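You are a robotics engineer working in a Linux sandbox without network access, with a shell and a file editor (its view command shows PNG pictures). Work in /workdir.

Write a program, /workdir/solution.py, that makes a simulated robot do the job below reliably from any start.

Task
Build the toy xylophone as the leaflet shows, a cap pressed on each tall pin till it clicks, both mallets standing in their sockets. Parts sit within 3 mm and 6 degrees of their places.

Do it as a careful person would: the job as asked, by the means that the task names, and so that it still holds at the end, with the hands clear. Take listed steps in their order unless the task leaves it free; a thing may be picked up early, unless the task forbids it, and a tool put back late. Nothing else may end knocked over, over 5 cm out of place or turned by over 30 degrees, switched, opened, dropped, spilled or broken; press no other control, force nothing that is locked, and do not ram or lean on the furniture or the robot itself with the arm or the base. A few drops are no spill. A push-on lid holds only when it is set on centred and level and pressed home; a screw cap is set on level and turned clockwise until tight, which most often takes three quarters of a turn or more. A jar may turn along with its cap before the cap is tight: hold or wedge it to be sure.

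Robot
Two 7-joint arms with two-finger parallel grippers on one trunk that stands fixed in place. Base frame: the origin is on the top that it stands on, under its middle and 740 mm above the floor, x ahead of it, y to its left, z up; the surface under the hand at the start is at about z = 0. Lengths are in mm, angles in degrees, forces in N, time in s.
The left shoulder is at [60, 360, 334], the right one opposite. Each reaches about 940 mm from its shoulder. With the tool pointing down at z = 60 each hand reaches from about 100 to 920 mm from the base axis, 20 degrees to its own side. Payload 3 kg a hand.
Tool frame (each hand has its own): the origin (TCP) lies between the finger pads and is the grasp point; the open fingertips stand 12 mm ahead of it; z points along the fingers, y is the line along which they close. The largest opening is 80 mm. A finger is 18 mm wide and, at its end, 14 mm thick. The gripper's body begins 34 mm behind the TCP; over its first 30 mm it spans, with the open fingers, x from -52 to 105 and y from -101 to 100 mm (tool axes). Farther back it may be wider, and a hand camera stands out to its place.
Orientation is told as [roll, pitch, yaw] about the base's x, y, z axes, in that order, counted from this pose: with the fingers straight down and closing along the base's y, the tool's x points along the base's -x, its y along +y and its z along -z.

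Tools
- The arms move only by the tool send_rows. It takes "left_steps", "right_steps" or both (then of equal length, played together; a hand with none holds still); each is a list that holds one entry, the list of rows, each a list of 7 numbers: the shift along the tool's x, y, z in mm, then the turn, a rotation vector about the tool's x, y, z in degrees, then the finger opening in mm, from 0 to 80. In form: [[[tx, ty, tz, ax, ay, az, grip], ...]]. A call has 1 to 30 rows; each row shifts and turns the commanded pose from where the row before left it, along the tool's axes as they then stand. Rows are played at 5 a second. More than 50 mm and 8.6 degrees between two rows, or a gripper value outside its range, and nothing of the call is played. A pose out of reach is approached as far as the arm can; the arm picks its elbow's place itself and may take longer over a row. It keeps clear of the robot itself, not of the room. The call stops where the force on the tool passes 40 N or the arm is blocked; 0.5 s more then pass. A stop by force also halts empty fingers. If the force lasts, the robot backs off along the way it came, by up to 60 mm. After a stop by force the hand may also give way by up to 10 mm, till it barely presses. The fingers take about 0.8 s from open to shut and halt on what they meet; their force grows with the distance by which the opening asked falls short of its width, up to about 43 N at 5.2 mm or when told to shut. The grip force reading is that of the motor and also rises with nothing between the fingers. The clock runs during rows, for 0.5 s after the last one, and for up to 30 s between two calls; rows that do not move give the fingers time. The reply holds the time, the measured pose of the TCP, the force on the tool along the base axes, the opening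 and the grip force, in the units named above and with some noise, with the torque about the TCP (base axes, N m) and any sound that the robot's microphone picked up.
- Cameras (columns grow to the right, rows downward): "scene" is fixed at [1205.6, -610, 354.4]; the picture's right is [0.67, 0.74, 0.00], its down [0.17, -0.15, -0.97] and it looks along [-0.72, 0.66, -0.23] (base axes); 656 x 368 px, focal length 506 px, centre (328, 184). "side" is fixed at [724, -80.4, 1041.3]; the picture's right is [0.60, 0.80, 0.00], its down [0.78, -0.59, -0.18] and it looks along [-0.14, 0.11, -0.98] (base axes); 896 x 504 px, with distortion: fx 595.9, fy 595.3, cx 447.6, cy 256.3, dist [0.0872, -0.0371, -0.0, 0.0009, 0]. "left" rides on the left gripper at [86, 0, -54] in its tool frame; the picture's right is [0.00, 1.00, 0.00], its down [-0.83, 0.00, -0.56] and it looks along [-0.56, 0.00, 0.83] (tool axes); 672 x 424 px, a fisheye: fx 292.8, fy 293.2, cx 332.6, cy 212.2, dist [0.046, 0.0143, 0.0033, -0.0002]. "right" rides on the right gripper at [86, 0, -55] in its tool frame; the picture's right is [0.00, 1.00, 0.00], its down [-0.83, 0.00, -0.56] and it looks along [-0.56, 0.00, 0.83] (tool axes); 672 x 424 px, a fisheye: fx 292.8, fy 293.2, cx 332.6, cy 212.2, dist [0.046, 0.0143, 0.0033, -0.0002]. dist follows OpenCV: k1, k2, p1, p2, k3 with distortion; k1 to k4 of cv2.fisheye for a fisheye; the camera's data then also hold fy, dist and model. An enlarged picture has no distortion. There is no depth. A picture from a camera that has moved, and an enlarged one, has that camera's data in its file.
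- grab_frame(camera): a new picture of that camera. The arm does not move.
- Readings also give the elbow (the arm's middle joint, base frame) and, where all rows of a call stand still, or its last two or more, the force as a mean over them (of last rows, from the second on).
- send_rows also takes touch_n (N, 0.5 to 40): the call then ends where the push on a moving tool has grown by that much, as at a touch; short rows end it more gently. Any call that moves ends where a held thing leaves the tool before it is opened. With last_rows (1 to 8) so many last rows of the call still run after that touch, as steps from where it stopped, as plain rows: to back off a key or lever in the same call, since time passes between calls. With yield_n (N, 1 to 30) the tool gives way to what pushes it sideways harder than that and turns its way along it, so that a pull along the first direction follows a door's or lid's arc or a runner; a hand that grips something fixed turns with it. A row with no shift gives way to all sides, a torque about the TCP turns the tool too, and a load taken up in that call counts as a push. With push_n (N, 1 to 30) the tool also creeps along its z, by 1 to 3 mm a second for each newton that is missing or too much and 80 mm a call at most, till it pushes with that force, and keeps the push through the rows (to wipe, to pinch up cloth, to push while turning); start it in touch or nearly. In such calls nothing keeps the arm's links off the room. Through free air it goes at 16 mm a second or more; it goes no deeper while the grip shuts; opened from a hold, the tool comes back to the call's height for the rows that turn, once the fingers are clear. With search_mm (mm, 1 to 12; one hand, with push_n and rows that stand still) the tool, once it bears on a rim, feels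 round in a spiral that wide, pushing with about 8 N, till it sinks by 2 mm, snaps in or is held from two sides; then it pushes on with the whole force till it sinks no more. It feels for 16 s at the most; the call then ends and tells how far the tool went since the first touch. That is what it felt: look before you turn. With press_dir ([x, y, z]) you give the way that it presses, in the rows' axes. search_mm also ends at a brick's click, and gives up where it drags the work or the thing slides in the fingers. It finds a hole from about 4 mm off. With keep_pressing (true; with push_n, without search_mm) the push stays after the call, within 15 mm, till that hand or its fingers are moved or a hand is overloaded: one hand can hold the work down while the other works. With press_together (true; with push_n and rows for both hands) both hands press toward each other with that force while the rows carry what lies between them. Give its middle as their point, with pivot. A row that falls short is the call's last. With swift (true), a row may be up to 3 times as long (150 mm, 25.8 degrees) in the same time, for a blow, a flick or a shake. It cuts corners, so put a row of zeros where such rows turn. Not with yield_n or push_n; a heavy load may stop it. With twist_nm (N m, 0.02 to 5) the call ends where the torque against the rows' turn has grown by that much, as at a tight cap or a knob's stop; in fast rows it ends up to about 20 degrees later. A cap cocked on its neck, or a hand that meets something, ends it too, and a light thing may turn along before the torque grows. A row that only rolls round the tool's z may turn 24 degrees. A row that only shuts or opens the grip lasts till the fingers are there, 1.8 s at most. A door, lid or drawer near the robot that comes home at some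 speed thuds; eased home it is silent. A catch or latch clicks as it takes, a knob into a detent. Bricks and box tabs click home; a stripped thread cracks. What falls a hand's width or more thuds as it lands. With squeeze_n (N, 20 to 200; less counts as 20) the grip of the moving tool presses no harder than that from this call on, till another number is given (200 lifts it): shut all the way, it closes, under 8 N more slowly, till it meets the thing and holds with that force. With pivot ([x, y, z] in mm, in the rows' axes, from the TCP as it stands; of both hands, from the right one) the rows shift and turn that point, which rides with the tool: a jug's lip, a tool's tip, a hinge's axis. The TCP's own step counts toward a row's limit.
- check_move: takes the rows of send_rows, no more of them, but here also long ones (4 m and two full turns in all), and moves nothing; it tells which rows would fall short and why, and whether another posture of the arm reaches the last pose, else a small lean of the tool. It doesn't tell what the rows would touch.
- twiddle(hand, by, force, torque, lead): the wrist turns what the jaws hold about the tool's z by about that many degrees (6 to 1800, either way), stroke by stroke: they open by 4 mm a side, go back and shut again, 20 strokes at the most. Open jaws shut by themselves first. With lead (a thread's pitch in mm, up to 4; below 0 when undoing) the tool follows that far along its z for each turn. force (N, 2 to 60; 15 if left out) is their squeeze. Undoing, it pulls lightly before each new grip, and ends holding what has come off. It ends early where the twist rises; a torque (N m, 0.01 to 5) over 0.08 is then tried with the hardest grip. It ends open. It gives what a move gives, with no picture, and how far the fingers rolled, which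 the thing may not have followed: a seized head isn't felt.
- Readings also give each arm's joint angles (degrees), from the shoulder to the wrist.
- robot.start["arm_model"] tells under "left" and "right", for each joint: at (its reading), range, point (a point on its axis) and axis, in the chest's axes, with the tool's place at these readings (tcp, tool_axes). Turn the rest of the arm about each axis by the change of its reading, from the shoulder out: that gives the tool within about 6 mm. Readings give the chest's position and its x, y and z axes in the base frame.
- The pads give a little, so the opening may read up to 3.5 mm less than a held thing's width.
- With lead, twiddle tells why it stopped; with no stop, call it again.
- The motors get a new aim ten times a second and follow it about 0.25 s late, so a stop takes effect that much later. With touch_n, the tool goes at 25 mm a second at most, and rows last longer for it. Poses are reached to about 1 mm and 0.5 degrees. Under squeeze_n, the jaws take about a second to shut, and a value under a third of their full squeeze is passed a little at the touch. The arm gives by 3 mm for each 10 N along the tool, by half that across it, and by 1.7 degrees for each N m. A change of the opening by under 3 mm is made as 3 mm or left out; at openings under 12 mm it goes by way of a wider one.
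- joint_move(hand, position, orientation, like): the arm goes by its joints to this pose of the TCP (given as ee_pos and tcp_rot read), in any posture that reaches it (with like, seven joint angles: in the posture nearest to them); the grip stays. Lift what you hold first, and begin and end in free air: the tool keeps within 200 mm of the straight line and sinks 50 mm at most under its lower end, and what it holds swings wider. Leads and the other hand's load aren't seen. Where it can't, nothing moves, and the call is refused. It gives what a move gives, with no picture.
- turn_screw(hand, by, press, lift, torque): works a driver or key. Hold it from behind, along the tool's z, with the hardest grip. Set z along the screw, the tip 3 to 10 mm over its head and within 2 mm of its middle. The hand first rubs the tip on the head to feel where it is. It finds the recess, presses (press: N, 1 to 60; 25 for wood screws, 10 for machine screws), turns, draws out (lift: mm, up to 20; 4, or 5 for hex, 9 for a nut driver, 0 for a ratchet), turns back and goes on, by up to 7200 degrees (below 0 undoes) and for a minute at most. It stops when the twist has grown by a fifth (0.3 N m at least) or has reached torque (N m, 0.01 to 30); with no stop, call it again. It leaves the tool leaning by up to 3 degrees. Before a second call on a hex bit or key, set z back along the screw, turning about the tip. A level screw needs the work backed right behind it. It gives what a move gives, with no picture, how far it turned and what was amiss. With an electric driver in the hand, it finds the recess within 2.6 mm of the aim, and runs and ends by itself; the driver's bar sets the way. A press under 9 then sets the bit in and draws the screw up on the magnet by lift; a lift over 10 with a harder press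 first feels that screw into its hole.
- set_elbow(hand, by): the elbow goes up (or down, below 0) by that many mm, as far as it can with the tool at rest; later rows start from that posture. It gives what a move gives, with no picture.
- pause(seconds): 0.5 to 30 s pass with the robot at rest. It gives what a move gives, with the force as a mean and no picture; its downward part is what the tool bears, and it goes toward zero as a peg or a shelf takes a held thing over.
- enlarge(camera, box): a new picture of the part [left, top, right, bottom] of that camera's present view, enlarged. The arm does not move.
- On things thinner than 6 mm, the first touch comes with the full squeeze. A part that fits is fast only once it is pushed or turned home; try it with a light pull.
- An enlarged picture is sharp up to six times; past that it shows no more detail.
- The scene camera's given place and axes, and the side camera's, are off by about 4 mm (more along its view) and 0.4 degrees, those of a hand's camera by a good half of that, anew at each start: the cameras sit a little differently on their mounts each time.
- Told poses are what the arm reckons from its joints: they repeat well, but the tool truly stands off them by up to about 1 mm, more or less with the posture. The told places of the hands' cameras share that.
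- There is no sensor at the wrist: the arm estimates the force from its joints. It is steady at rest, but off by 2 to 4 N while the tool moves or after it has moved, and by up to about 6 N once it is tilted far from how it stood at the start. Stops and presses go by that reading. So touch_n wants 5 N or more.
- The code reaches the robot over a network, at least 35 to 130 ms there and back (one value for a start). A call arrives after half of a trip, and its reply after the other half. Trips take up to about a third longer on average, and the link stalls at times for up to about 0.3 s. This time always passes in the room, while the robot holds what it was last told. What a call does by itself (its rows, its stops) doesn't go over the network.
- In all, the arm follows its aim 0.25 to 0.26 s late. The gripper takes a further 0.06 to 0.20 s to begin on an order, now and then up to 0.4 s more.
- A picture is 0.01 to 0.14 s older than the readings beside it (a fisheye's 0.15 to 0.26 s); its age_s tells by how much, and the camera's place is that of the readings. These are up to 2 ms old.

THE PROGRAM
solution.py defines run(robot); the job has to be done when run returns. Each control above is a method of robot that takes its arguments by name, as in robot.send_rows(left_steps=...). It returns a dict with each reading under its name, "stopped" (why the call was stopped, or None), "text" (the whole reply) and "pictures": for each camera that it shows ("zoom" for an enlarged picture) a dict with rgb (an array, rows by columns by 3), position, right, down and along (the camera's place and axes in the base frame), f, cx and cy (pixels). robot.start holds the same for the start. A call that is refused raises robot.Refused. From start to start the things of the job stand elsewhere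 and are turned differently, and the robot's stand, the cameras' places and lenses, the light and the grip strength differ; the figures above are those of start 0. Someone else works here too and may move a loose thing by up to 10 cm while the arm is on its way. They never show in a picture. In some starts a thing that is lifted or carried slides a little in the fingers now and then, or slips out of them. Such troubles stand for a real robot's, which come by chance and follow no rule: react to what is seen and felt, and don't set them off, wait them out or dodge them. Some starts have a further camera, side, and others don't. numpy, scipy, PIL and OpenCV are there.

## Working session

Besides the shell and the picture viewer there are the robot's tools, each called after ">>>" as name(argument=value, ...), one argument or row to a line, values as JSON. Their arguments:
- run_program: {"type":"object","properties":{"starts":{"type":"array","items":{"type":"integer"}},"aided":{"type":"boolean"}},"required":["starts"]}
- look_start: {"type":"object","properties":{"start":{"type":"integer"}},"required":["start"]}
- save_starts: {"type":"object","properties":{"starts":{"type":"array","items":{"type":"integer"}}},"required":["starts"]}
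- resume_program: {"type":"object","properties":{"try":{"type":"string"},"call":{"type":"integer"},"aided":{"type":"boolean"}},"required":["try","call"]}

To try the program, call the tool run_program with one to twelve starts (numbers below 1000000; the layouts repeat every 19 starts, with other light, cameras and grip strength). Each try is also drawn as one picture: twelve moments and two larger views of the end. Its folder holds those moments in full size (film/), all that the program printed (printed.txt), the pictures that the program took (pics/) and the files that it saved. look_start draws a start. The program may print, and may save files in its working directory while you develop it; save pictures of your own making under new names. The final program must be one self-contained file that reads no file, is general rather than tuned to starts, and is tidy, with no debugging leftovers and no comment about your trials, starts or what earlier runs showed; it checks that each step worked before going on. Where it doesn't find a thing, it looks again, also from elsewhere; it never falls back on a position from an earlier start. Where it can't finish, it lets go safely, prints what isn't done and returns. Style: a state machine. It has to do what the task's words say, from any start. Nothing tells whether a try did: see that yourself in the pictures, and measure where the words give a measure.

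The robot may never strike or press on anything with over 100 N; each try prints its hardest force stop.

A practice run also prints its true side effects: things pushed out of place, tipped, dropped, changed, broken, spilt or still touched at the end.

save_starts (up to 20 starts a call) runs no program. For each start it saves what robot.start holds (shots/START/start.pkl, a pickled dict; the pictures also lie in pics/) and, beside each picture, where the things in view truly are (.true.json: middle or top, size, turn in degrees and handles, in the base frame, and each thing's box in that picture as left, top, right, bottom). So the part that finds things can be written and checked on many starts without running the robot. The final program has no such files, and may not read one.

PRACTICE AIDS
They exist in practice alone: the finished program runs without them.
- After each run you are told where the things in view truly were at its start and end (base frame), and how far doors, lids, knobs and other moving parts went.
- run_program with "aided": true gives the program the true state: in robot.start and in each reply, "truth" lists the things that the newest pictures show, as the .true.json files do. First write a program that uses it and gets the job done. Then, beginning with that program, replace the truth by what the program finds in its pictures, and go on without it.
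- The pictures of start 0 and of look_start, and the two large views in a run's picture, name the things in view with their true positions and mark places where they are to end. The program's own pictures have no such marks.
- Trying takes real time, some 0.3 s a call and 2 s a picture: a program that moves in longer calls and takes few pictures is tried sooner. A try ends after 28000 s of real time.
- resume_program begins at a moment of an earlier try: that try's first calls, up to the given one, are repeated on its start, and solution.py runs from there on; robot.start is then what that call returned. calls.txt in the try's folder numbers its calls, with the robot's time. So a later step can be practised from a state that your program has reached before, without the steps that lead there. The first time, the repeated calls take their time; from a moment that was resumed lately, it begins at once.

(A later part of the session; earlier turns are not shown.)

View /workdir/v/a.png

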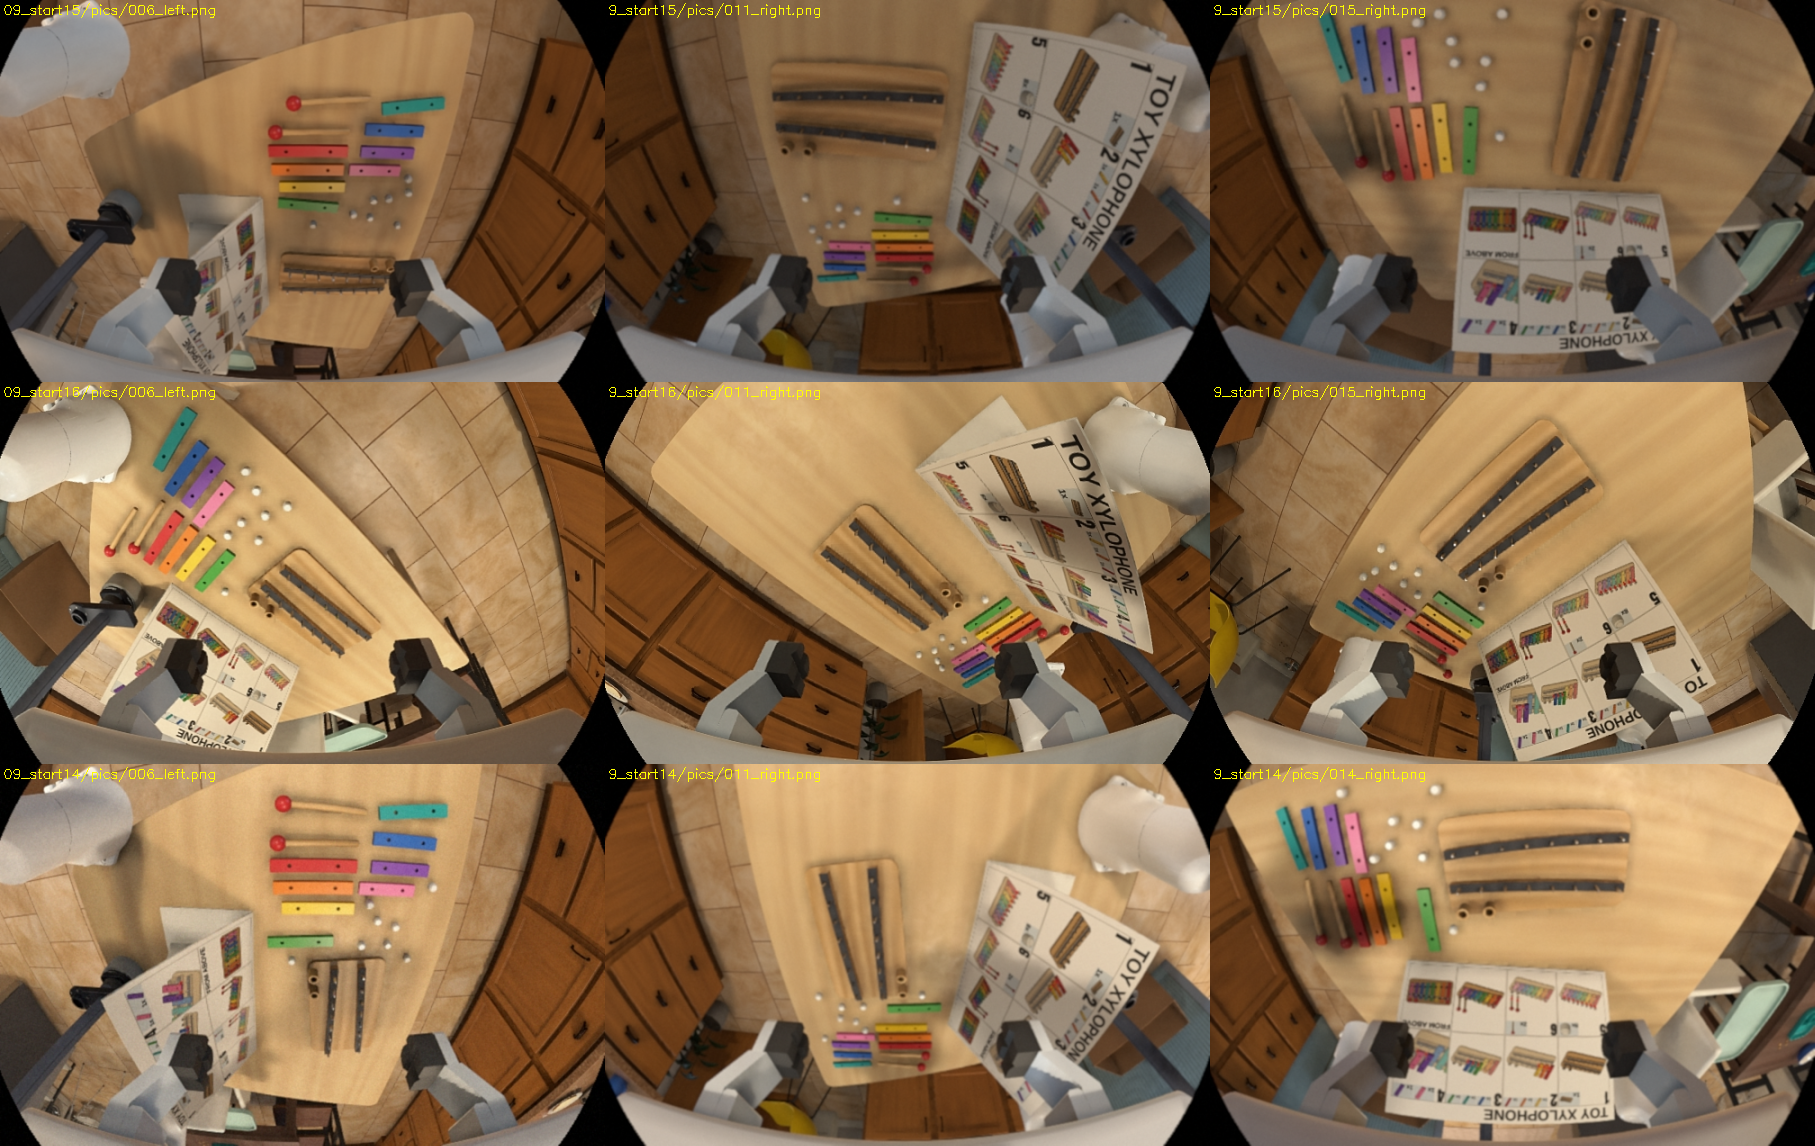

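```bash
cd /workdir; ls -la . dev v runs shots | head -150; cat solution.py; cat dev/base.py dev/cam.py
```

```text
.:
total 36
drwxr-xr-x  8 agent agent 4096 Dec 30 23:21 .
drwxr-xr-x 22 root  root  4096 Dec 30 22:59 ..
drwxr-xr-x  2 agent agent 4096 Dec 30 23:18 dev
drwxr-xr-x  2 agent agent 4096 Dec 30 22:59 pics
drwxr-xr-x 20 agent agent 4096 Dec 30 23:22 runs
drwxr-xr-x 31 agent agent 4096 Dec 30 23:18 shots
-rw-r--r--  1 agent agent 1947 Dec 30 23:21 solution.py
drwxr-xr-x  3 agent agent 4096 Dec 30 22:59 start0
drwxr-xr-x  2 agent agent 4096 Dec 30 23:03 v

dev:
total 64
drwxr-xr-x 2 agent agent 4096 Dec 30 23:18 .
drwxr-xr-x 8 agent agent 4096 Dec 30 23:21 ..
-rw-r--r-- 1 agent agent 1359 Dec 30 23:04 base.py
-rw-r--r-- 1 agent agent 1276 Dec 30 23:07 cam.py
-rw-r--r-- 1 agent agent 3882 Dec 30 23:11 fit1.py
-rw-r--r-- 1 agent agent  711 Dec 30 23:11 fit_raw.pkl
-rw-r--r-- 1 agent agent  711 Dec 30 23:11 fit_zoom.pkl
-rw-r--r-- 1 agent agent  612 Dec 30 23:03 lay.py
-rw-r--r-- 1 agent agent  506 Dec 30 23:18 lay2.py
-rw-r--r-- 1 agent agent  670 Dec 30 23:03 mont.py
-rw-r--r-- 1 agent agent  837 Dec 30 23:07 o1.py
-rw-r--r-- 1 agent agent 1441 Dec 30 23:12 o2.py
-rw-r--r-- 1 agent agent 1759 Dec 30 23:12 o3.py
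-rw-r--r-- 1 agent agent  931 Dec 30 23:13 o4.py
-rw-r--r-- 1 agent agent  639 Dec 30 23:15 o5.py
-rw-r--r-- 1 agent agent 1737 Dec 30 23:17 o6.py

runs:
total 80
drwxr-xr-x 20 agent agent 4096 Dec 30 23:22 .
drwxr-xr-x  8 agent agent 4096 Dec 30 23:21 ..
drwxr-xr-x  4 agent agent 4096 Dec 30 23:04 002_start0
drwxr-xr-x  4 agent agent 4096 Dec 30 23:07 003_start0
drwxr-xr-x  4 agent agent 4096 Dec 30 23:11 004_start0
drwxr-xr-x  4 agent agent 4096 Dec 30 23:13 005_start0
drwxr-xr-x  4 agent agent 4096 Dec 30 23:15 006_start0
drwxr-xr-x  4 agent agent 4096 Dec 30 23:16 007_start3
drwxr-xr-x  4 agent agent 4096 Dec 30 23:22 009_start0
drwxr-xr-x  4 agent agent 4096 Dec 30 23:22 009_start1
drwxr-xr-x  4 agent agent 4096 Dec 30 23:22 009_start12
drwxr-xr-x  4 agent agent 4096 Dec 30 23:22 009_start13
drwxr-xr-x  4 agent agent 4096 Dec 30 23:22 009_start14
drwxr-xr-x  4 agent agent 4096 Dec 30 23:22 009_start15
drwxr-xr-x  4 agent agent 4096 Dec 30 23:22 009_start16
drwxr-xr-x  4 agent agent 4096 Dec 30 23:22 009_start3
drwxr-xr-x  4 agent agent 4096 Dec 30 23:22 009_start4
drwxr-xr-x  4 agent agent 4096 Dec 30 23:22 009_start5
drwxr-xr-x  4 agent agent 4096 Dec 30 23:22 009_start7
drwxr-xr-x  4 agent agent 4096 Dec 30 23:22 009_start8

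shots:
total 124
drwxr-xr-x 31 agent agent 4096 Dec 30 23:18 .
drwxr-xr-x  8 agent agent 4096 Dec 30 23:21 ..
drwxr-xr-x  3 agent agent 4096 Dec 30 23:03 0
drwxr-xr-x  3 agent agent 4096 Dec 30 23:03 1
drwxr-xr-x  3 agent agent 4096 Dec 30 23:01 10
drwxr-xr-x  3 agent agent 4096 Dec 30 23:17 1003
drwxr-xr-x  3 agent agent 4096 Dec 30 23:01 11
drwxr-xr-x  3 agent agent 4096 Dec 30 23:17 110
drwxr-xr-x  3 agent agent 4096 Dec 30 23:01 12
drwxr-xr-x  3 agent agent 4096 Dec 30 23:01 13
drwxr-xr-x  3 agent agent 4096 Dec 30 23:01 14
drwxr-xr-x  3 agent agent 4096 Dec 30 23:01 15
drwxr-xr-x  3 agent agent 4096 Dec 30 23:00 16
drwxr-xr-x  3 agent agent 4096 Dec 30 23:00 17
drwxr-xr-x  3 agent agent 4096 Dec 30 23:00 18
drwxr-xr-x  3 agent agent 4096 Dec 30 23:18 19
drwxr-xr-x  3 agent agent 4096 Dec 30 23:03 2
drwxr-xr-x  3 agent agent 4096 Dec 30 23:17 2015
drwxr-xr-x  3 agent agent 4096 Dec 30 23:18 22
drwxr-xr-x  3 agent agent 4096 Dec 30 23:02 3
drwxr-xr-x  3 agent agent 4096 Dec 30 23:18 34
drwxr-xr-x  3 agent agent 4096 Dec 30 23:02 4
drwxr-xr-x  3 agent agent 4096 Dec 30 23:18 41
drwxr-xr-x  3 agent agent 4096 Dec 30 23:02 5
drwxr-xr-x  3 agent agent 4096 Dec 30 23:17 5007
drwxr-xr-x  3 agent agent 4096 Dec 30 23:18 57
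drwxr-xr-x  3 agent agent 4096 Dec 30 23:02 6
drwxr-xr-x  3 agent agent 4096 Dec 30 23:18 60
drwxr-xr-x  3 agent agent 4096 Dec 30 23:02 7
drwxr-xr-x  3 agent agent 4096 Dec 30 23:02 8
drwxr-xr-x  3 agent agent 4096 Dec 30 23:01 9

v:
total 5084
drwxr-xr-x 2 agent agent    4096 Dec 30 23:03 .
drwxr-xr-x 8 agent agent    4096 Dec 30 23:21 ..
-rw-r--r-- 1 agent agent 2963696 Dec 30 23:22 a.png
-rw-r--r-- 1 agent agent 2232231 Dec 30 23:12 b.png
import numpy as np, cv2, time, pickle
from scipy.spatial.transform import Rotation as Rot
R0=np.diag([-1.,1,-1])
def rot_of(rpy): return Rot.from_euler('xyz',rpy,degrees=True).as_matrix()@R0
def rpy_of(R): return Rot.from_matrix(R@R0).as_euler('xyz',degrees=True)
class Arm:
    def __init__(s,robot,name):
        s.r=robot;s.n=name;s.last=robot.start
        s.p=np.array(robot.start[name+'_ee_pos'],float);s.R=rot_of(robot.start[name+'_tcp_rot']);s.g=80
    def rows(s,p,R,g,step=40,astep=8):
        p=np.array(p,float)
        rv=Rot.from_matrix(s.R.T@R).as_rotvec()
        n=int(max(1,np.ceil(np.linalg.norm(p-s.p)/step),np.ceil(np.degrees(np.linalg.norm(rv))/astep)))
        out=[];Rc=s.R.copy();d=(p-s.p)/n
        for i in range(n):
            out.append([*map(float,Rc.T@d),*map(float,np.degrees(rv/n)),float(g)])
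            Rc=Rc@Rot.from_rotvec(rv/n).as_matrix()
        s.p=p;s.R=R;s.g=g
        return out
    def go(s,p,R=None,g=None,step=40,**k):
        rows=s.rows(p,s.R if R is None else R,s.g if g is None else g,step)
        while rows:
            t=time.time()
            s.last=s.r.send_rows(**{s.n+'_steps':[rows[:30]]},**k);rows=rows[30:]
        if s.last["stopped"]: print(s.n,'go',np.round(p,1),'->',s.last[s.n+'_ee_pos'],s.last[s.n+'_tcp_rot'],s.last['stopped'],s.last['t'],list(s.last['pictures']),round(time.time()-t,2))
        return s.last
def run(robot):
    L=Arm(robot,'left');R=Arm(robot,'right')
    log=[]
    def look(a,p,yaw):
        a.go(p,rot_of([0,0,yaw]));r=robot.send_rows(**{a.n+'_steps':[[[0,0,0,0,0,0,80]]]})
        log.append((a.n,{k:v for k,v in r.items() if k!='pictures'},robot.grab_frame(camera=a.n)['pictures'][a.n]))
    R.go([450,-500,400]);L.go([500,300,400])
    look(L,[430,270,400],-90)
    look(L,[330,120,400],180-45)if 0 else None
    L.go([380,560,420],rot_of([0,0,0]))
    look(R,[450,-290,400],90)
    look(R,[560,-60,380],180)
    pickle.dump(log,open('log.pkl','wb'))
import numpy as np, cv2, time, pickle
from scipy.spatial.transform import Rotation as Rot
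R0=np.diag([-1.,1,-1])
def rot_of(rpy): return Rot.from_euler('xyz',rpy,degrees=True).as_matrix()@R0
def rpy_of(R): return Rot.from_matrix(R@R0).as_euler('xyz',degrees=True)
class Arm:
    def __init__(s,robot,name):
        s.r=robot;s.n=name;s.last=robot.start
        s.p=np.array(robot.start[name+'_ee_pos'],float);s.R=rot_of(robot.start[name+'_tcp_rot']);s.g=80
    def rows(s,p,R,g,step=40,astep=8):
        p=np.array(p,float)
        rv=Rot.from_matrix(s.R.T@R).as_rotvec()
        n=int(max(1,np.ceil(np.linalg.norm(p-s.p)/step),np.ceil(np.degrees(np.linalg.norm(rv))/astep)))
        out=[];Rc=s.R.copy();d=(p-s.p)/n
        for i in range(n):
            out.append([*map(float,Rc.T@d),*map(float,np.degrees(rv/n)),float(g)])
            Rc=Rc@Rot.from_rotvec(rv/n).as_matrix()
        s.p=p;s.R=R;s.g=g
        return out
    def go(s,p,R=None,g=None,step=40,**k):
        rows=s.rows(p,s.R if R is None else R,s.g if g is None else g,step)
        while rows:
            t=time.time()
            s.last=s.r.send_rows(**{s.n+'_steps':[rows[:30]]},**k);rows=rows[30:]
        print(s.n,'go',np.round(p,1),'->',s.last[s.n+'_ee_pos'],s.last[s.n+'_tcp_rot'],s.last['stopped'],s.last['t'],list(s.last['pictures']),round(time.time()-t,2))
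        return s.last
import numpy as np, cv2, json, pickle
from scipy.spatial.transform import Rotation as Rot
class Cam:
    def __init__(s,p):
        s.rgb=p.get('rgb'); s.pos=np.array(p['position'],float)
        s.A=np.array([p['right'],p['down'],p['along']],float)
        s.f=p['f'];s.fy=p.get('fy',p['f']);s.cx=p['cx'];s.cy=p['cy'];s.model=p.get('model');s.k=np.array(p.get('dist',[0]*5),float)
    def px(s,P):
        q=(np.asarray(P,float)-s.pos)@s.A.T
        x,y,z=q[...,0],q[...,1],q[...,2]
        if s.model=='fisheye':
            r=np.hypot(x,y)+1e-9;t=np.arctan2(r,z);t2=t*t
            d=t*(1+t2*(s.k[0]+t2*(s.k[1]+t2*(s.k[2]+t2*s.k[3]))))/r
            u,v=x*d,y*d
        else:
            u,v=x/z,y/z
            if s.model=='radial':
                r2=u*u+v*v;k=s.k;g=1+r2*(k[0]+r2*(k[1]+r2*k[4]))
                u,v=u*g+2*k[2]*u*v+k[3]*(r2+2*u*u),v*g+k[2]*(r2+2*v*v)+2*k[3]*u*v
        return np.stack([s.cx+s.f*u,s.cy+s.fy*v],-1)
    def ortho(s,o,ex,ey,us,vs):
        P=np.asarray(o,float)+us[None,:,None]*np.asarray(ex,float)+vs[:,None,None]*np.asarray(ey,float)
        m=s.px(P).astype(np.float32)
        return cv2.remap(s.rgb,m[...,0],m[...,1],cv2.INTER_CUBIC)
def load(f):
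    p=json.load(open(f[:-4]+'.json'));p['rgb']=cv2.imread(f)[...,::-1].copy();return p
```

```bash
cd /workdir; cat dev/fit1.py; cat dev/lay.py; cat dev/mont.py; python3 dev/lay.py | head -120
```

```text
import sys,glob;sys.path.insert(0,'dev')
from cam import *
from scipy.optimize import least_squares
from scipy.ndimage import map_coordinates, gaussian_filter
files=sorted(glob.glob('runs/004_start0/pics/*.png'))
files=[f for f in files if 0<int(f.split('/')[-1][:3])<=100]
pics=[load(f) for f in files]
pics=[(f,p) for f,p in zip(files,pics) if p['position'][1]<-20 and 'left' not in f]
mode=sys.argv[1]
if mode=='zoom': pics=[(f,p) for f,p in pics if 'zoom' in f]
if mode=='raw': pics=[(f,p) for f,p in pics if 'zoom' not in f]
print(len(pics))
names='fx fy yaw z0 tx ty tz rx ry rz hl y1 s1 y2 s2 hw felt sx1 sx2 sy sz sr bias dcx dcy'.split()
x0=dict(fx=539,fy=-184,yaw=-153,z0=29,tx=0,ty=0,tz=0,rx=0,ry=0,rz=0,hl=145,y1=35,s1=-.047,y2=-35,s2=.047,hw=8,felt=2,sx1=82,sx2=125,sy=70,sz=43,sr=6,bias=0,dcx=0,dcy=0)
def cam(p,v):
    c=Cam(p);c.pos=c.pos+c.A.T@np.array([v['tx'],v['ty'],v['tz']]);c.A=Rot.from_rotvec(np.radians([v['rx'],v['ry'],v['rz']])).as_matrix().T@c.A
    c.cx+=v['dcx'];c.cy+=v['dcy'];return c
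def model(v,cpos):
    a=np.radians(v['yaw']);Rf=Rot.from_rotvec([0,0,a]).as_matrix();o=np.array([v['fx'],v['fy'],0])
    cl=Rf.T@(cpos-o)
    P=[];N=[];K=[]
    xs=np.linspace(-.98,.98,120)*v['hl']
    for y,s in ((v['y1'],v['s1']),(v['y2'],v['s2'])):
        for sg in (1,-1):
            for x in xs: P.append([x,y+s*x+sg*v['hw'],0]);N.append([0,sg,0]);K.append(0)
            for t in np.linspace(-.75,.75,8): P.append([sg*v['hl'],y+s*sg*v['hl']+t*v['hw'],0]);N.append([sg,0,0]);K.append(0)
    for sx in (v['sx1'],v['sx2']):
        for t in np.linspace(0,2*np.pi,24,endpoint=False):
            P.append([sx+v['sr']*np.cos(t),v['sy']+v['sr']*np.sin(t),v['sz']-29]);N.append([np.cos(t),np.sin(t),0]);K.append(1)
    P=np.array(P);N=np.array(N,float);K=np.array(K)
    P[:,2]+=v['z0']
    face=((cl-P)*N).sum(1)>0
    P[(K==0)&face,2]-=v['felt']
    return P@Rf.T+o,N@Rf.T,K
def measure(p,v,rng):
    c=cam(p,v);P,N,K=model(v,c.pos)
    T=np.cross([0,0,1.],N)
    u=c.px(P);t=c.px(P+T*.5)-u;n=np.stack([t[:,1],-t[:,0]],1);n/=np.linalg.norm(n,axis=1)[:,None]
    d=c.px(P+N*.5)-u;n*=np.sign((n*d).sum(1))[:,None];sc=(n*d).sum(1)*2
    if 'F' not in p: p['F']=gaussian_filter(p['rgb'][...,0].astype(np.float32),0.8)
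    r=np.clip(rng*np.median(sc),2.5,30);ss=np.arange(-r,r+.01,.25)
    Q=u[:,None]+n[:,None]*ss[None,:,None]
    h,w=p['F'].shape
    ok=(Q[...,0].min(1)>1)&(Q[...,0].max(1)<w-2)&(Q[...,1].min(1)>1)&(Q[...,1].max(1)<h-2)&((P-c.pos)@c.A[2]>10)
    V=map_coordinates(p['F'],[Q[...,1],Q[...,0]],order=1,mode='nearest')
    G=V[:,4:]-V[:,:-4];s2=ss[2:-2]
    G=gaussian_filter(G,(0,1.5));k=G.argmax(1);ok&=(k>0)&(k<G.shape[1]-1);k=np.clip(k,1,G.shape[1]-2);i=np.arange(len(k))
    g0,g1,g2=G[i,k-1],G[i,k],G[i,k+1];off=s2[k]+.25*.5*(g0-g2)/np.minimum(g0-2*g1+g2,-1e-6)
    ok&=g1>6
    return ok,u+n*off[:,None],n,sc
v=dict(x0)
for it,(rng,free) in enumerate([(3,names[:3]+['sx1','sx2','sy','sz','tx','ty','tz']),(2.5,[n for n in names if n not in('z0','y2','s2','dcx','dcy')]),(1.2,[n for n in names if n not in('z0','dcx','dcy','y2','s2')]),(.8,[n for n in names if n not in('y2','s2')])]):
    M=[measure(p,v,rng) for f,p in pics]
    def res(x,split=False):
        w=dict(v);w.update(zip(free,x));w['y2']=-w['y1'];w['s2']=-w['s1'];out=[]
        for (f,p),(ok,q,n,sc) in zip(pics,M):
            c=cam(p,w);P,N,K=model(w,c.pos);out.append(((((q-c.px(P))*n).sum(1)-w['bias'])/sc)[ok])
        return out if split else np.concatenate(out)
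    s=least_squares(res,[v[n] for n in free],loss='cauchy',f_scale=rng/6,max_nfev=12,x_scale='jac')
    v.update(zip(free,s.x));v['y2']=-v['y1'];v['s2']=-v['s1']
    print(np.median(abs(s.fun)),len(s.fun),{k:round(float(a),3) for k,a in v.items()})
print([ (f[-12:-4],len(r),round(float(np.median(abs(r))),2)) for (f,p),r in zip(pics,res(s.x,True)) if len(r)])
pickle.dump(v,open(f'dev/fit_{mode}.pkl','wb'))
import json,glob,pickle
for s in range(19):
    th={}
    for f in glob.glob(f'shots/{s}/pics/*.true.json'):
        for t in json.load(open(f))['things']:
            th[(t['name'],tuple(t['centre']))]=t
    d=pickle.load(open(f'shots/{s}/start.pkl','rb'))
    print('== start',s, list(d['pictures']), d['left_ee_pos'], d['right_ee_pos'], d['chest position'], d['left_tcp_rot'])
    for k in sorted(th):
        t=th[k]; print('  ',t['name'].replace('xylophone ',''),t['centre'],t['size'],t['yaw'],t['tilt'], {a:b for a,b in t.items() if a not in('name','centre','size','yaw','tilt','box','foot_top_z')} or '')
import sys,cv2,numpy as np,pickle
def mont(files,out,cols=2,scale=1.0):
    ims=[cv2.imread(f) for f in files]
    ims=[cv2.resize(i,None,fx=scale,fy=scale,interpolation=cv2.INTER_AREA if scale<1 else cv2.INTER_CUBIC) for i in ims]
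    h=max(i.shape[0] for i in ims); w=max(i.shape[1] for i in ims)
    rows=(len(ims)+cols-1)//cols
    M=np.zeros((rows*h,cols*w,3),np.uint8)
    for k,i in enumerate(ims):
        r,c=divmod(k,cols); M[r*h:r*h+i.shape[0],c*w:c*w+i.shape[1]]=i
        cv2.putText(M,files[k][-28:],(c*w+3,r*h+14),0,0.45,(0,255,255),1)
    cv2.imwrite(out,M)
if __name__=='__main__':
    mont(sys.argv[4:],sys.argv[1],int(sys.argv[2]),float(sys.argv[3]))
== start 0 ['scene', 'right', 'left', 'side'] [523.6, 237.1, 349.9] [536.7, -200.5, 276.7] [-0.0, -0.1, 334.0] [0.0, 0.0, 0.0]
   blue bar [605.0, 230.0, 5.0] [23.0, 116.0, 10.0] -90.0 0 
   green bar [460.0, 70.0, 5.0] [23.0, 130.0, 10.0] -90.0 0 
   orange bar [450.0, 150.0, 5.0] [23.0, 142.0, 10.0] -90.0 0 
   pin cap [561.0, 76.0, 8.0] [16.0, 16.0, 15.0] -152.0 0 
   pin cap [575.0, -5.0, 8.0] [16.0, 16.0, 15.0] -44.0 0 
   pin cap [600.0, 51.0, 8.0] [16.0, 16.0, 15.0] 104.0 0 
   pin cap [650.0, 65.0, 8.0] [16.0, 16.0, 15.0] -160.0 0 
   pin cap [665.0, -2.0, 8.0] [16.0, 16.0, 15.0] -17.0 0 
   pink bar [585.0, 150.0, 5.0] [23.0, 106.0, 10.0] -90.0 0 
   purple bar [605.0, 190.0, 5.0] [23.0, 109.0, 10.0] -90.0 0 
   red bar [450.0, 190.0, 5.0] [23.0, 150.0, 10.0] -90.0 0 
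   teal bar [618.0, 283.0, 5.0] [23.0, 123.0, 10.0] -88.0 0 
   frame [539.0, -184.0, 26.0] [310.0, 170.0, 51.0] -153.0 0 
   mallet [437.0, 289.0, 10.0] [28.0, 27.0, 148.0] -96.0 87 
   mallet [451.0, 230.0, 10.0] [28.0, 27.0, 148.0] -90.0 87 
   yellow bar [460.0, 110.0, 5.0] [23.0, 134.0, 10.0] -90.0 0 
== start 1 ['scene', 'right', 'left', 'side'] [652.8, 224.3, 278.0] [595.4, -324.7, 268.1] [-0.1, 0.1, 334.2] [0.0, -0.1, -0.1]
   blue bar [605.0, 180.0, 5.0] [23.0, 116.0, 10.0] -90.0 0 
   green bar [460.0, 20.0, 5.0] [23.0, 130.0, 10.0] -90.0 0 
   orange bar [450.0, 100.0, 5.0] [23.0, 142.0, 10.0] -90.0 0 
   pin cap [565.0, -18.0, 8.0] [16.0, 16.0, 15.0] 61.0 0 
   pin cap [586.0, 27.0, 8.0] [16.0, 16.0, 15.0] -52.0 0 
   pin cap [640.0, 22.0, 8.0] [16.0, 16.0, 15.0] -71.0 0 
   pin cap [668.0, -49.0, 8.0] [16.0, 16.0, 15.0] 139.0 0 
   pin cap [676.0, 4.0, 8.0] [16.0, 16.0, 15.0] 116.0 0 
   pink bar [585.0, 100.0, 5.0] [23.0, 106.0, 10.0] -90.0 0 
   purple bar [605.0, 140.0, 5.0] [23.0, 109.0, 10.0] -90.0 0 
   red bar [450.0, 140.0, 5.0] [23.0, 150.0, 10.0] -90.0 0 
   teal bar [648.0, 242.0, 5.0] [23.0, 123.0, 10.0] -100.0 0 
   frame [528.0, -210.0, 26.0] [310.0, 170.0, 51.0] 98.0 0 
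   mallet [447.0, 245.0, 10.0] [28.0, 27.0, 148.0] -89.0 87 
   mallet [451.0, 180.0, 10.0] [28.0, 27.0, 148.0] -90.0 87 
   yellow bar [460.0, 60.0, 5.0] [23.0, 134.0, 10.0] -90.0 0 
== start 2 ['scene', 'right', 'left', 'side'] [531.4, 177.8, 341.4] [535.8, -229.1, 288.3] [-0.2, 0.0, 334.1] [0.0, 0.0, 0.0]
   blue bar [598.0, 194.0, 5.0] [23.0, 116.0, 10.0] -87.0 0 
   green bar [466.0, 17.0, 5.0] [23.0, 130.0, 10.0] -85.0 0 
   orange bar [450.0, 100.0, 5.0] [23.0, 142.0, 10.0] -90.0 0 
   pin cap [589.0, -13.0, 8.0] [16.0, 16.0, 15.0] -25.0 0 
   pin cap [604.0, 33.0, 8.0] [16.0, 16.0, 15.0] 2.0 0 
   pin cap [672.0, 61.0, 8.0] [16.0, 16.0, 15.0] -100.0 0 
   pin cap [677.0, -49.0, 8.0] [16.0, 16.0, 15.0] 105.0 0 
   pin cap [677.0, 11.0, 8.0] [16.0, 16.0, 15.0] 15.0 0 
   pink bar [585.0, 100.0, 5.0] [23.0, 106.0, 10.0] -90.0 0 
   purple bar [597.0, 145.0, 5.0] [23.0, 109.0, 10.0] -88.0 0 
   red bar [450.0, 140.0, 5.0] [23.0, 150.0, 10.0] -90.0 0 
   teal bar [655.0, 237.0, 5.0] [23.0, 123.0, 10.0] -90.0 0 
   frame [533.0, -206.0, 26.0] [310.0, 170.0, 51.0] 87.0 0 
   mallet [444.0, 242.0, 10.0] [28.0, 27.0, 148.0] -94.0 87 
   mallet [451.0, 180.0, 10.0] [28.0, 27.0, 148.0] -90.0 87 
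   yellow bar [460.0, 60.0, 5.0] [23.0, 134.0, 10.0] -90.0 0 
== start 3 ['scene', 'right', 'left', 'side'] [441.5, 343.8, 339.7] [619.0, -142.4, 292.8] [-0.0, 0.0, 334.0] [0.1, 0.0, -0.1]
   blue bar [238.0, 295.0, 5.0] [23.0, 116.0, 10.0] -44.0 0 
   green bar [240.0, 57.0, 5.0] [23.0, 130.0, 10.0] -45.0 0 
   orange bar [177.0, 106.0, 5.0] [23.0, 142.0, 10.0] -45.0 0 
   pin cap [288.0, 145.0, 8.0] [16.0, 16.0, 15.0] 125.0 0 
   pin cap [329.0, 120.0, 8.0] [16.0, 16.0, 15.0] 141.0 0 
   pin cap [352.0, 242.0, 8.0] [16.0, 16.0, 15.0] -49.0 0 
   pin cap [355.0, 169.0, 8.0] [16.0, 16.0, 15.0] -61.0 0 
   pin cap [384.0, 214.0, 8.0] [16.0, 16.0, 15.0] -38.0 0 
   pink bar [272.0, 201.0, 5.0] [23.0, 106.0, 10.0] -45.0 0 
   purple bar [258.0, 244.0, 5.0] [23.0, 109.0, 10.0] -45.0 0 
   red bar [149.0, 134.0, 5.0] [23.0, 150.0, 10.0] -45.0 0 
   teal bar [185.0, 318.0, 5.0] [23.0, 123.0, 10.0] -53.0 0 
   frame [466.0, -35.0, 26.0] [310.0, 170.0, 51.0] -4.0 0 
   mallet [56.0, 180.0, 10.0] [28.0, 27.0, 148.0] -57.0 87 
   mallet [121.0, 163.0, 10.0] [28.0, 27.0, 148.0] -45.0 87 
   yellow bar [212.0, 85.0, 5.0] [23.0, 134.0, 10.0] -45.0 0 
== start 4 ['scene', 'right', 'left', 'side'] [589.5, 204.3, 349.4] [503.9, -204.9, 338.7] [-0.0, 0.0, 333.9] [0.0, 0.0, 0.0]
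   blue bar [605.0, 180.0, 5.0] [23.0, 116.0, 10.0] -90.0 0 
   green bar [460.0, 20.0, 5.0] [23.0, 130.0, 10.0] -90.0 0 
   orange bar [450.0, 100.0, 5.0] [23.0, 142.0, 10.0] -90.0 0 
   pin cap [556.0, -16.0, 8.0] [16.0, 16.0, 15.0] 120.0 0 
   pin cap [589.0, 40.0, 8.0] [16.0, 16.0, 15.0] -87.0 0 
   pin cap [607.0, -10.0, 8.0] [16.0, 16.0, 15.0] 6.0 0 
   pin cap [662.0, 101.0, 8.0] [16.0, 16.0, 15.0] -93.0 0 
   pin cap [676.0, -13.0, 8.0] [16.0, 16.0, 15.0] 82.0 0 
   pink bar [585.0, 100.0, 5.0] [23.0, 106.0, 10.0] -90.0 0 
   purple bar [605.0, 140.0, 5.0] [23.0, 109.0, 10.0] -90.0 0 
   red bar [450.0, 140.0, 5.0] [23.0, 150.0, 10.0] -90.0 0 
   teal bar [633.0, 233.0, 5.0] [23.0, 123.0, 10.0] -103.0 0 
   frame [514.0, -225.0, 26.0] [310.0, 170.0, 51.0] -58.0 0 
   mallet [438.0, 242.0, 10.0] [28.0, 27.0, 148.0] -74.0 87 
   mallet [451.0, 180.0, 10.0] [28.0, 27.0, 148.0] -90.0 87 
   yellow bar [460.0, 60.0, 5.0] [23.0, 134.0, 10.0] -90.0 0 
== start 5 ['scene', 'right', 'left', 'side'] [481.3, 322.2, 296.0] [611.4, -124.3, 316.5] [0.0, 0.1, 333.9] [0.0, -0.1, 0.0]
   blue bar [605.0, 280.0, 5.0] [23.0, 116.0, 10.0] -90.0 0 
   green bar [469.0, 119.0, 5.0] [23.0, 130.0, 10.0] -91.0 0 
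   orange bar [450.0, 200.0, 5.0] [23.0, 142.0, 10.0] -90.0 0 
   pin cap [572.0, 118.0, 8.0] [16.0, 16.0, 15.0] -65.0 0 
   pin cap [617.0, 120.0, 8.0] [16.0, 16.0, 15.0] 166.0 0 
   pin cap [664.0, 54.0, 8.0] [16.0, 16.0, 15.0] -26.0 0 
   pin cap [665.0, 168.0, 8.0] [16.0, 16.0, 15.0] -89.0 0 
   pin cap [670.0, 203.0, 8.0] [16.0, 16.0, 15.0] -84.0 0 
   pink bar [585.0, 200.0, 5.0] [23.0, 106.0, 10.0] -90.0 0 
   purple bar [605.0, 240.0, 5.0] [23.0, 109.0, 10.0] -90.0 0 
   red bar [450.0, 240.0, 5.0] [23.0, 150.0, 10.0] -90.0 0 
   teal bar [615.0, 329.0, 5.0] [23.0, 123.0, 10.0] -82.0 0 
   frame [540.0, -90.0, 26.0] [310.0, 170.0, 51.0] 90.0 0 
   mallet [451.0, 280.0, 10.0] [28.0, 27.0, 148.0] -90.0 87 
   mallet [461.0, 341.0, 10.0] [28.0, 27.0, 148.0] -85.0 87 
   yellow bar [460.0, 160.0, 5.0] [23.0, 134.0, 10.0] -90.0 0 
== start 6 ['scene', 'right', 'left', 'side'] [487.2, 308.0, 325.0] [636.9, -149.9, 296.6] [-0.1, 0.0, 334.1] [0.0, 0.0, 0.0]
   blue bar [602.0, 278.0, 5.0] [23.0, 116.0, 10.0] -90.0 0 
   green bar [460.0, 120.0, 5.0] [23.0, 130.0, 10.0] -90.0 0 
   orange bar [450.0, 200.0, 5.0] [23.0, 142.0, 10.0] -90.0 0 
   pin cap [560.0, 78.0, 8.0] [16.0, 16.0, 15.0] -158.0 0 
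   pin cap [625.0, 154.0, 8.0] [16.0, 16.0, 15.0] 100.0 0 
   pin cap [637.0, 117.0, 8.0] [16.0, 16.0, 15.0] -76.0 0 
   pin cap [653.0, 74.0, 8.0] [16.0, 16.0, 15.0] 146.0 0 
   pin cap [673.0, 119.0, 8.0] [16.0, 16.0, 15.0] -36.0 0 
   pink bar [585.0, 200.0, 5.0] [23.0, 106.0, 10.0] -90.0 0 
   purple bar [605.0, 240.0, 5.0] [23.0, 109.0, 10.0] -90.0 0 
   red bar [450.0, 240.0, 5.0] [23.0, 150.0, 10.0] -90.0 0 
   teal bar [603.0, 322.0, 5.0] [23.0, 123.0, 10.0] -93.0 0 
   frame [553.0, -129.0, 26.0] [310.0, 170.0, 51.0] -59.0 0 
   mallet [437.0, 342.0, 10.0] [28.0, 27.0, 148.0] -81.0 87 
   mallet [451.0, 280.0, 10.0] [28.0, 27.0, 148.0] -90.0 87 
   yellow bar [460.0, 160.0, 5.0] [23.0, 134.0, 10.0] -90.0 0 
== start 7 ['scene', 'right', 'left', 'side'] [556.9, 313.0, 320.5] [552.0, -197.7, 243.7] [-0.0, 0.1, 333.9] [0.0, 0.0, 0.0]Traceback (most recent call last):
  File "/workdir/dev/lay.py", line 10, in <module>
    t=th[k]; print('  ',t['name'].replace('xylophone ',''),t['centre'],t['size'],t['yaw'],t['tilt'], {a:b for a,b in t.items() if a not in('name','centre','size','yaw','tilt','box','foot_top_z')} or '')
             ~~~~~^^^^^^^^^^^^^^^^^^^^^^^^^^^^^^^^^^^^^^^^^^^^^^^^^^^^^^^^^^^^^^^^^^^^^^^^^^^^^^^^^^^^^^^^^^^^^^^^^^^^^^^^^^^^^^^^^^^^^^^^^^^^^^^^^^^^^^^^^^^^^^^^^^^^^^^^^^^^^^^^^^^^^^^^^^^^^^^^^^^^^^^^
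BrokenPipeError: [Errno 32] Broken pipe
```

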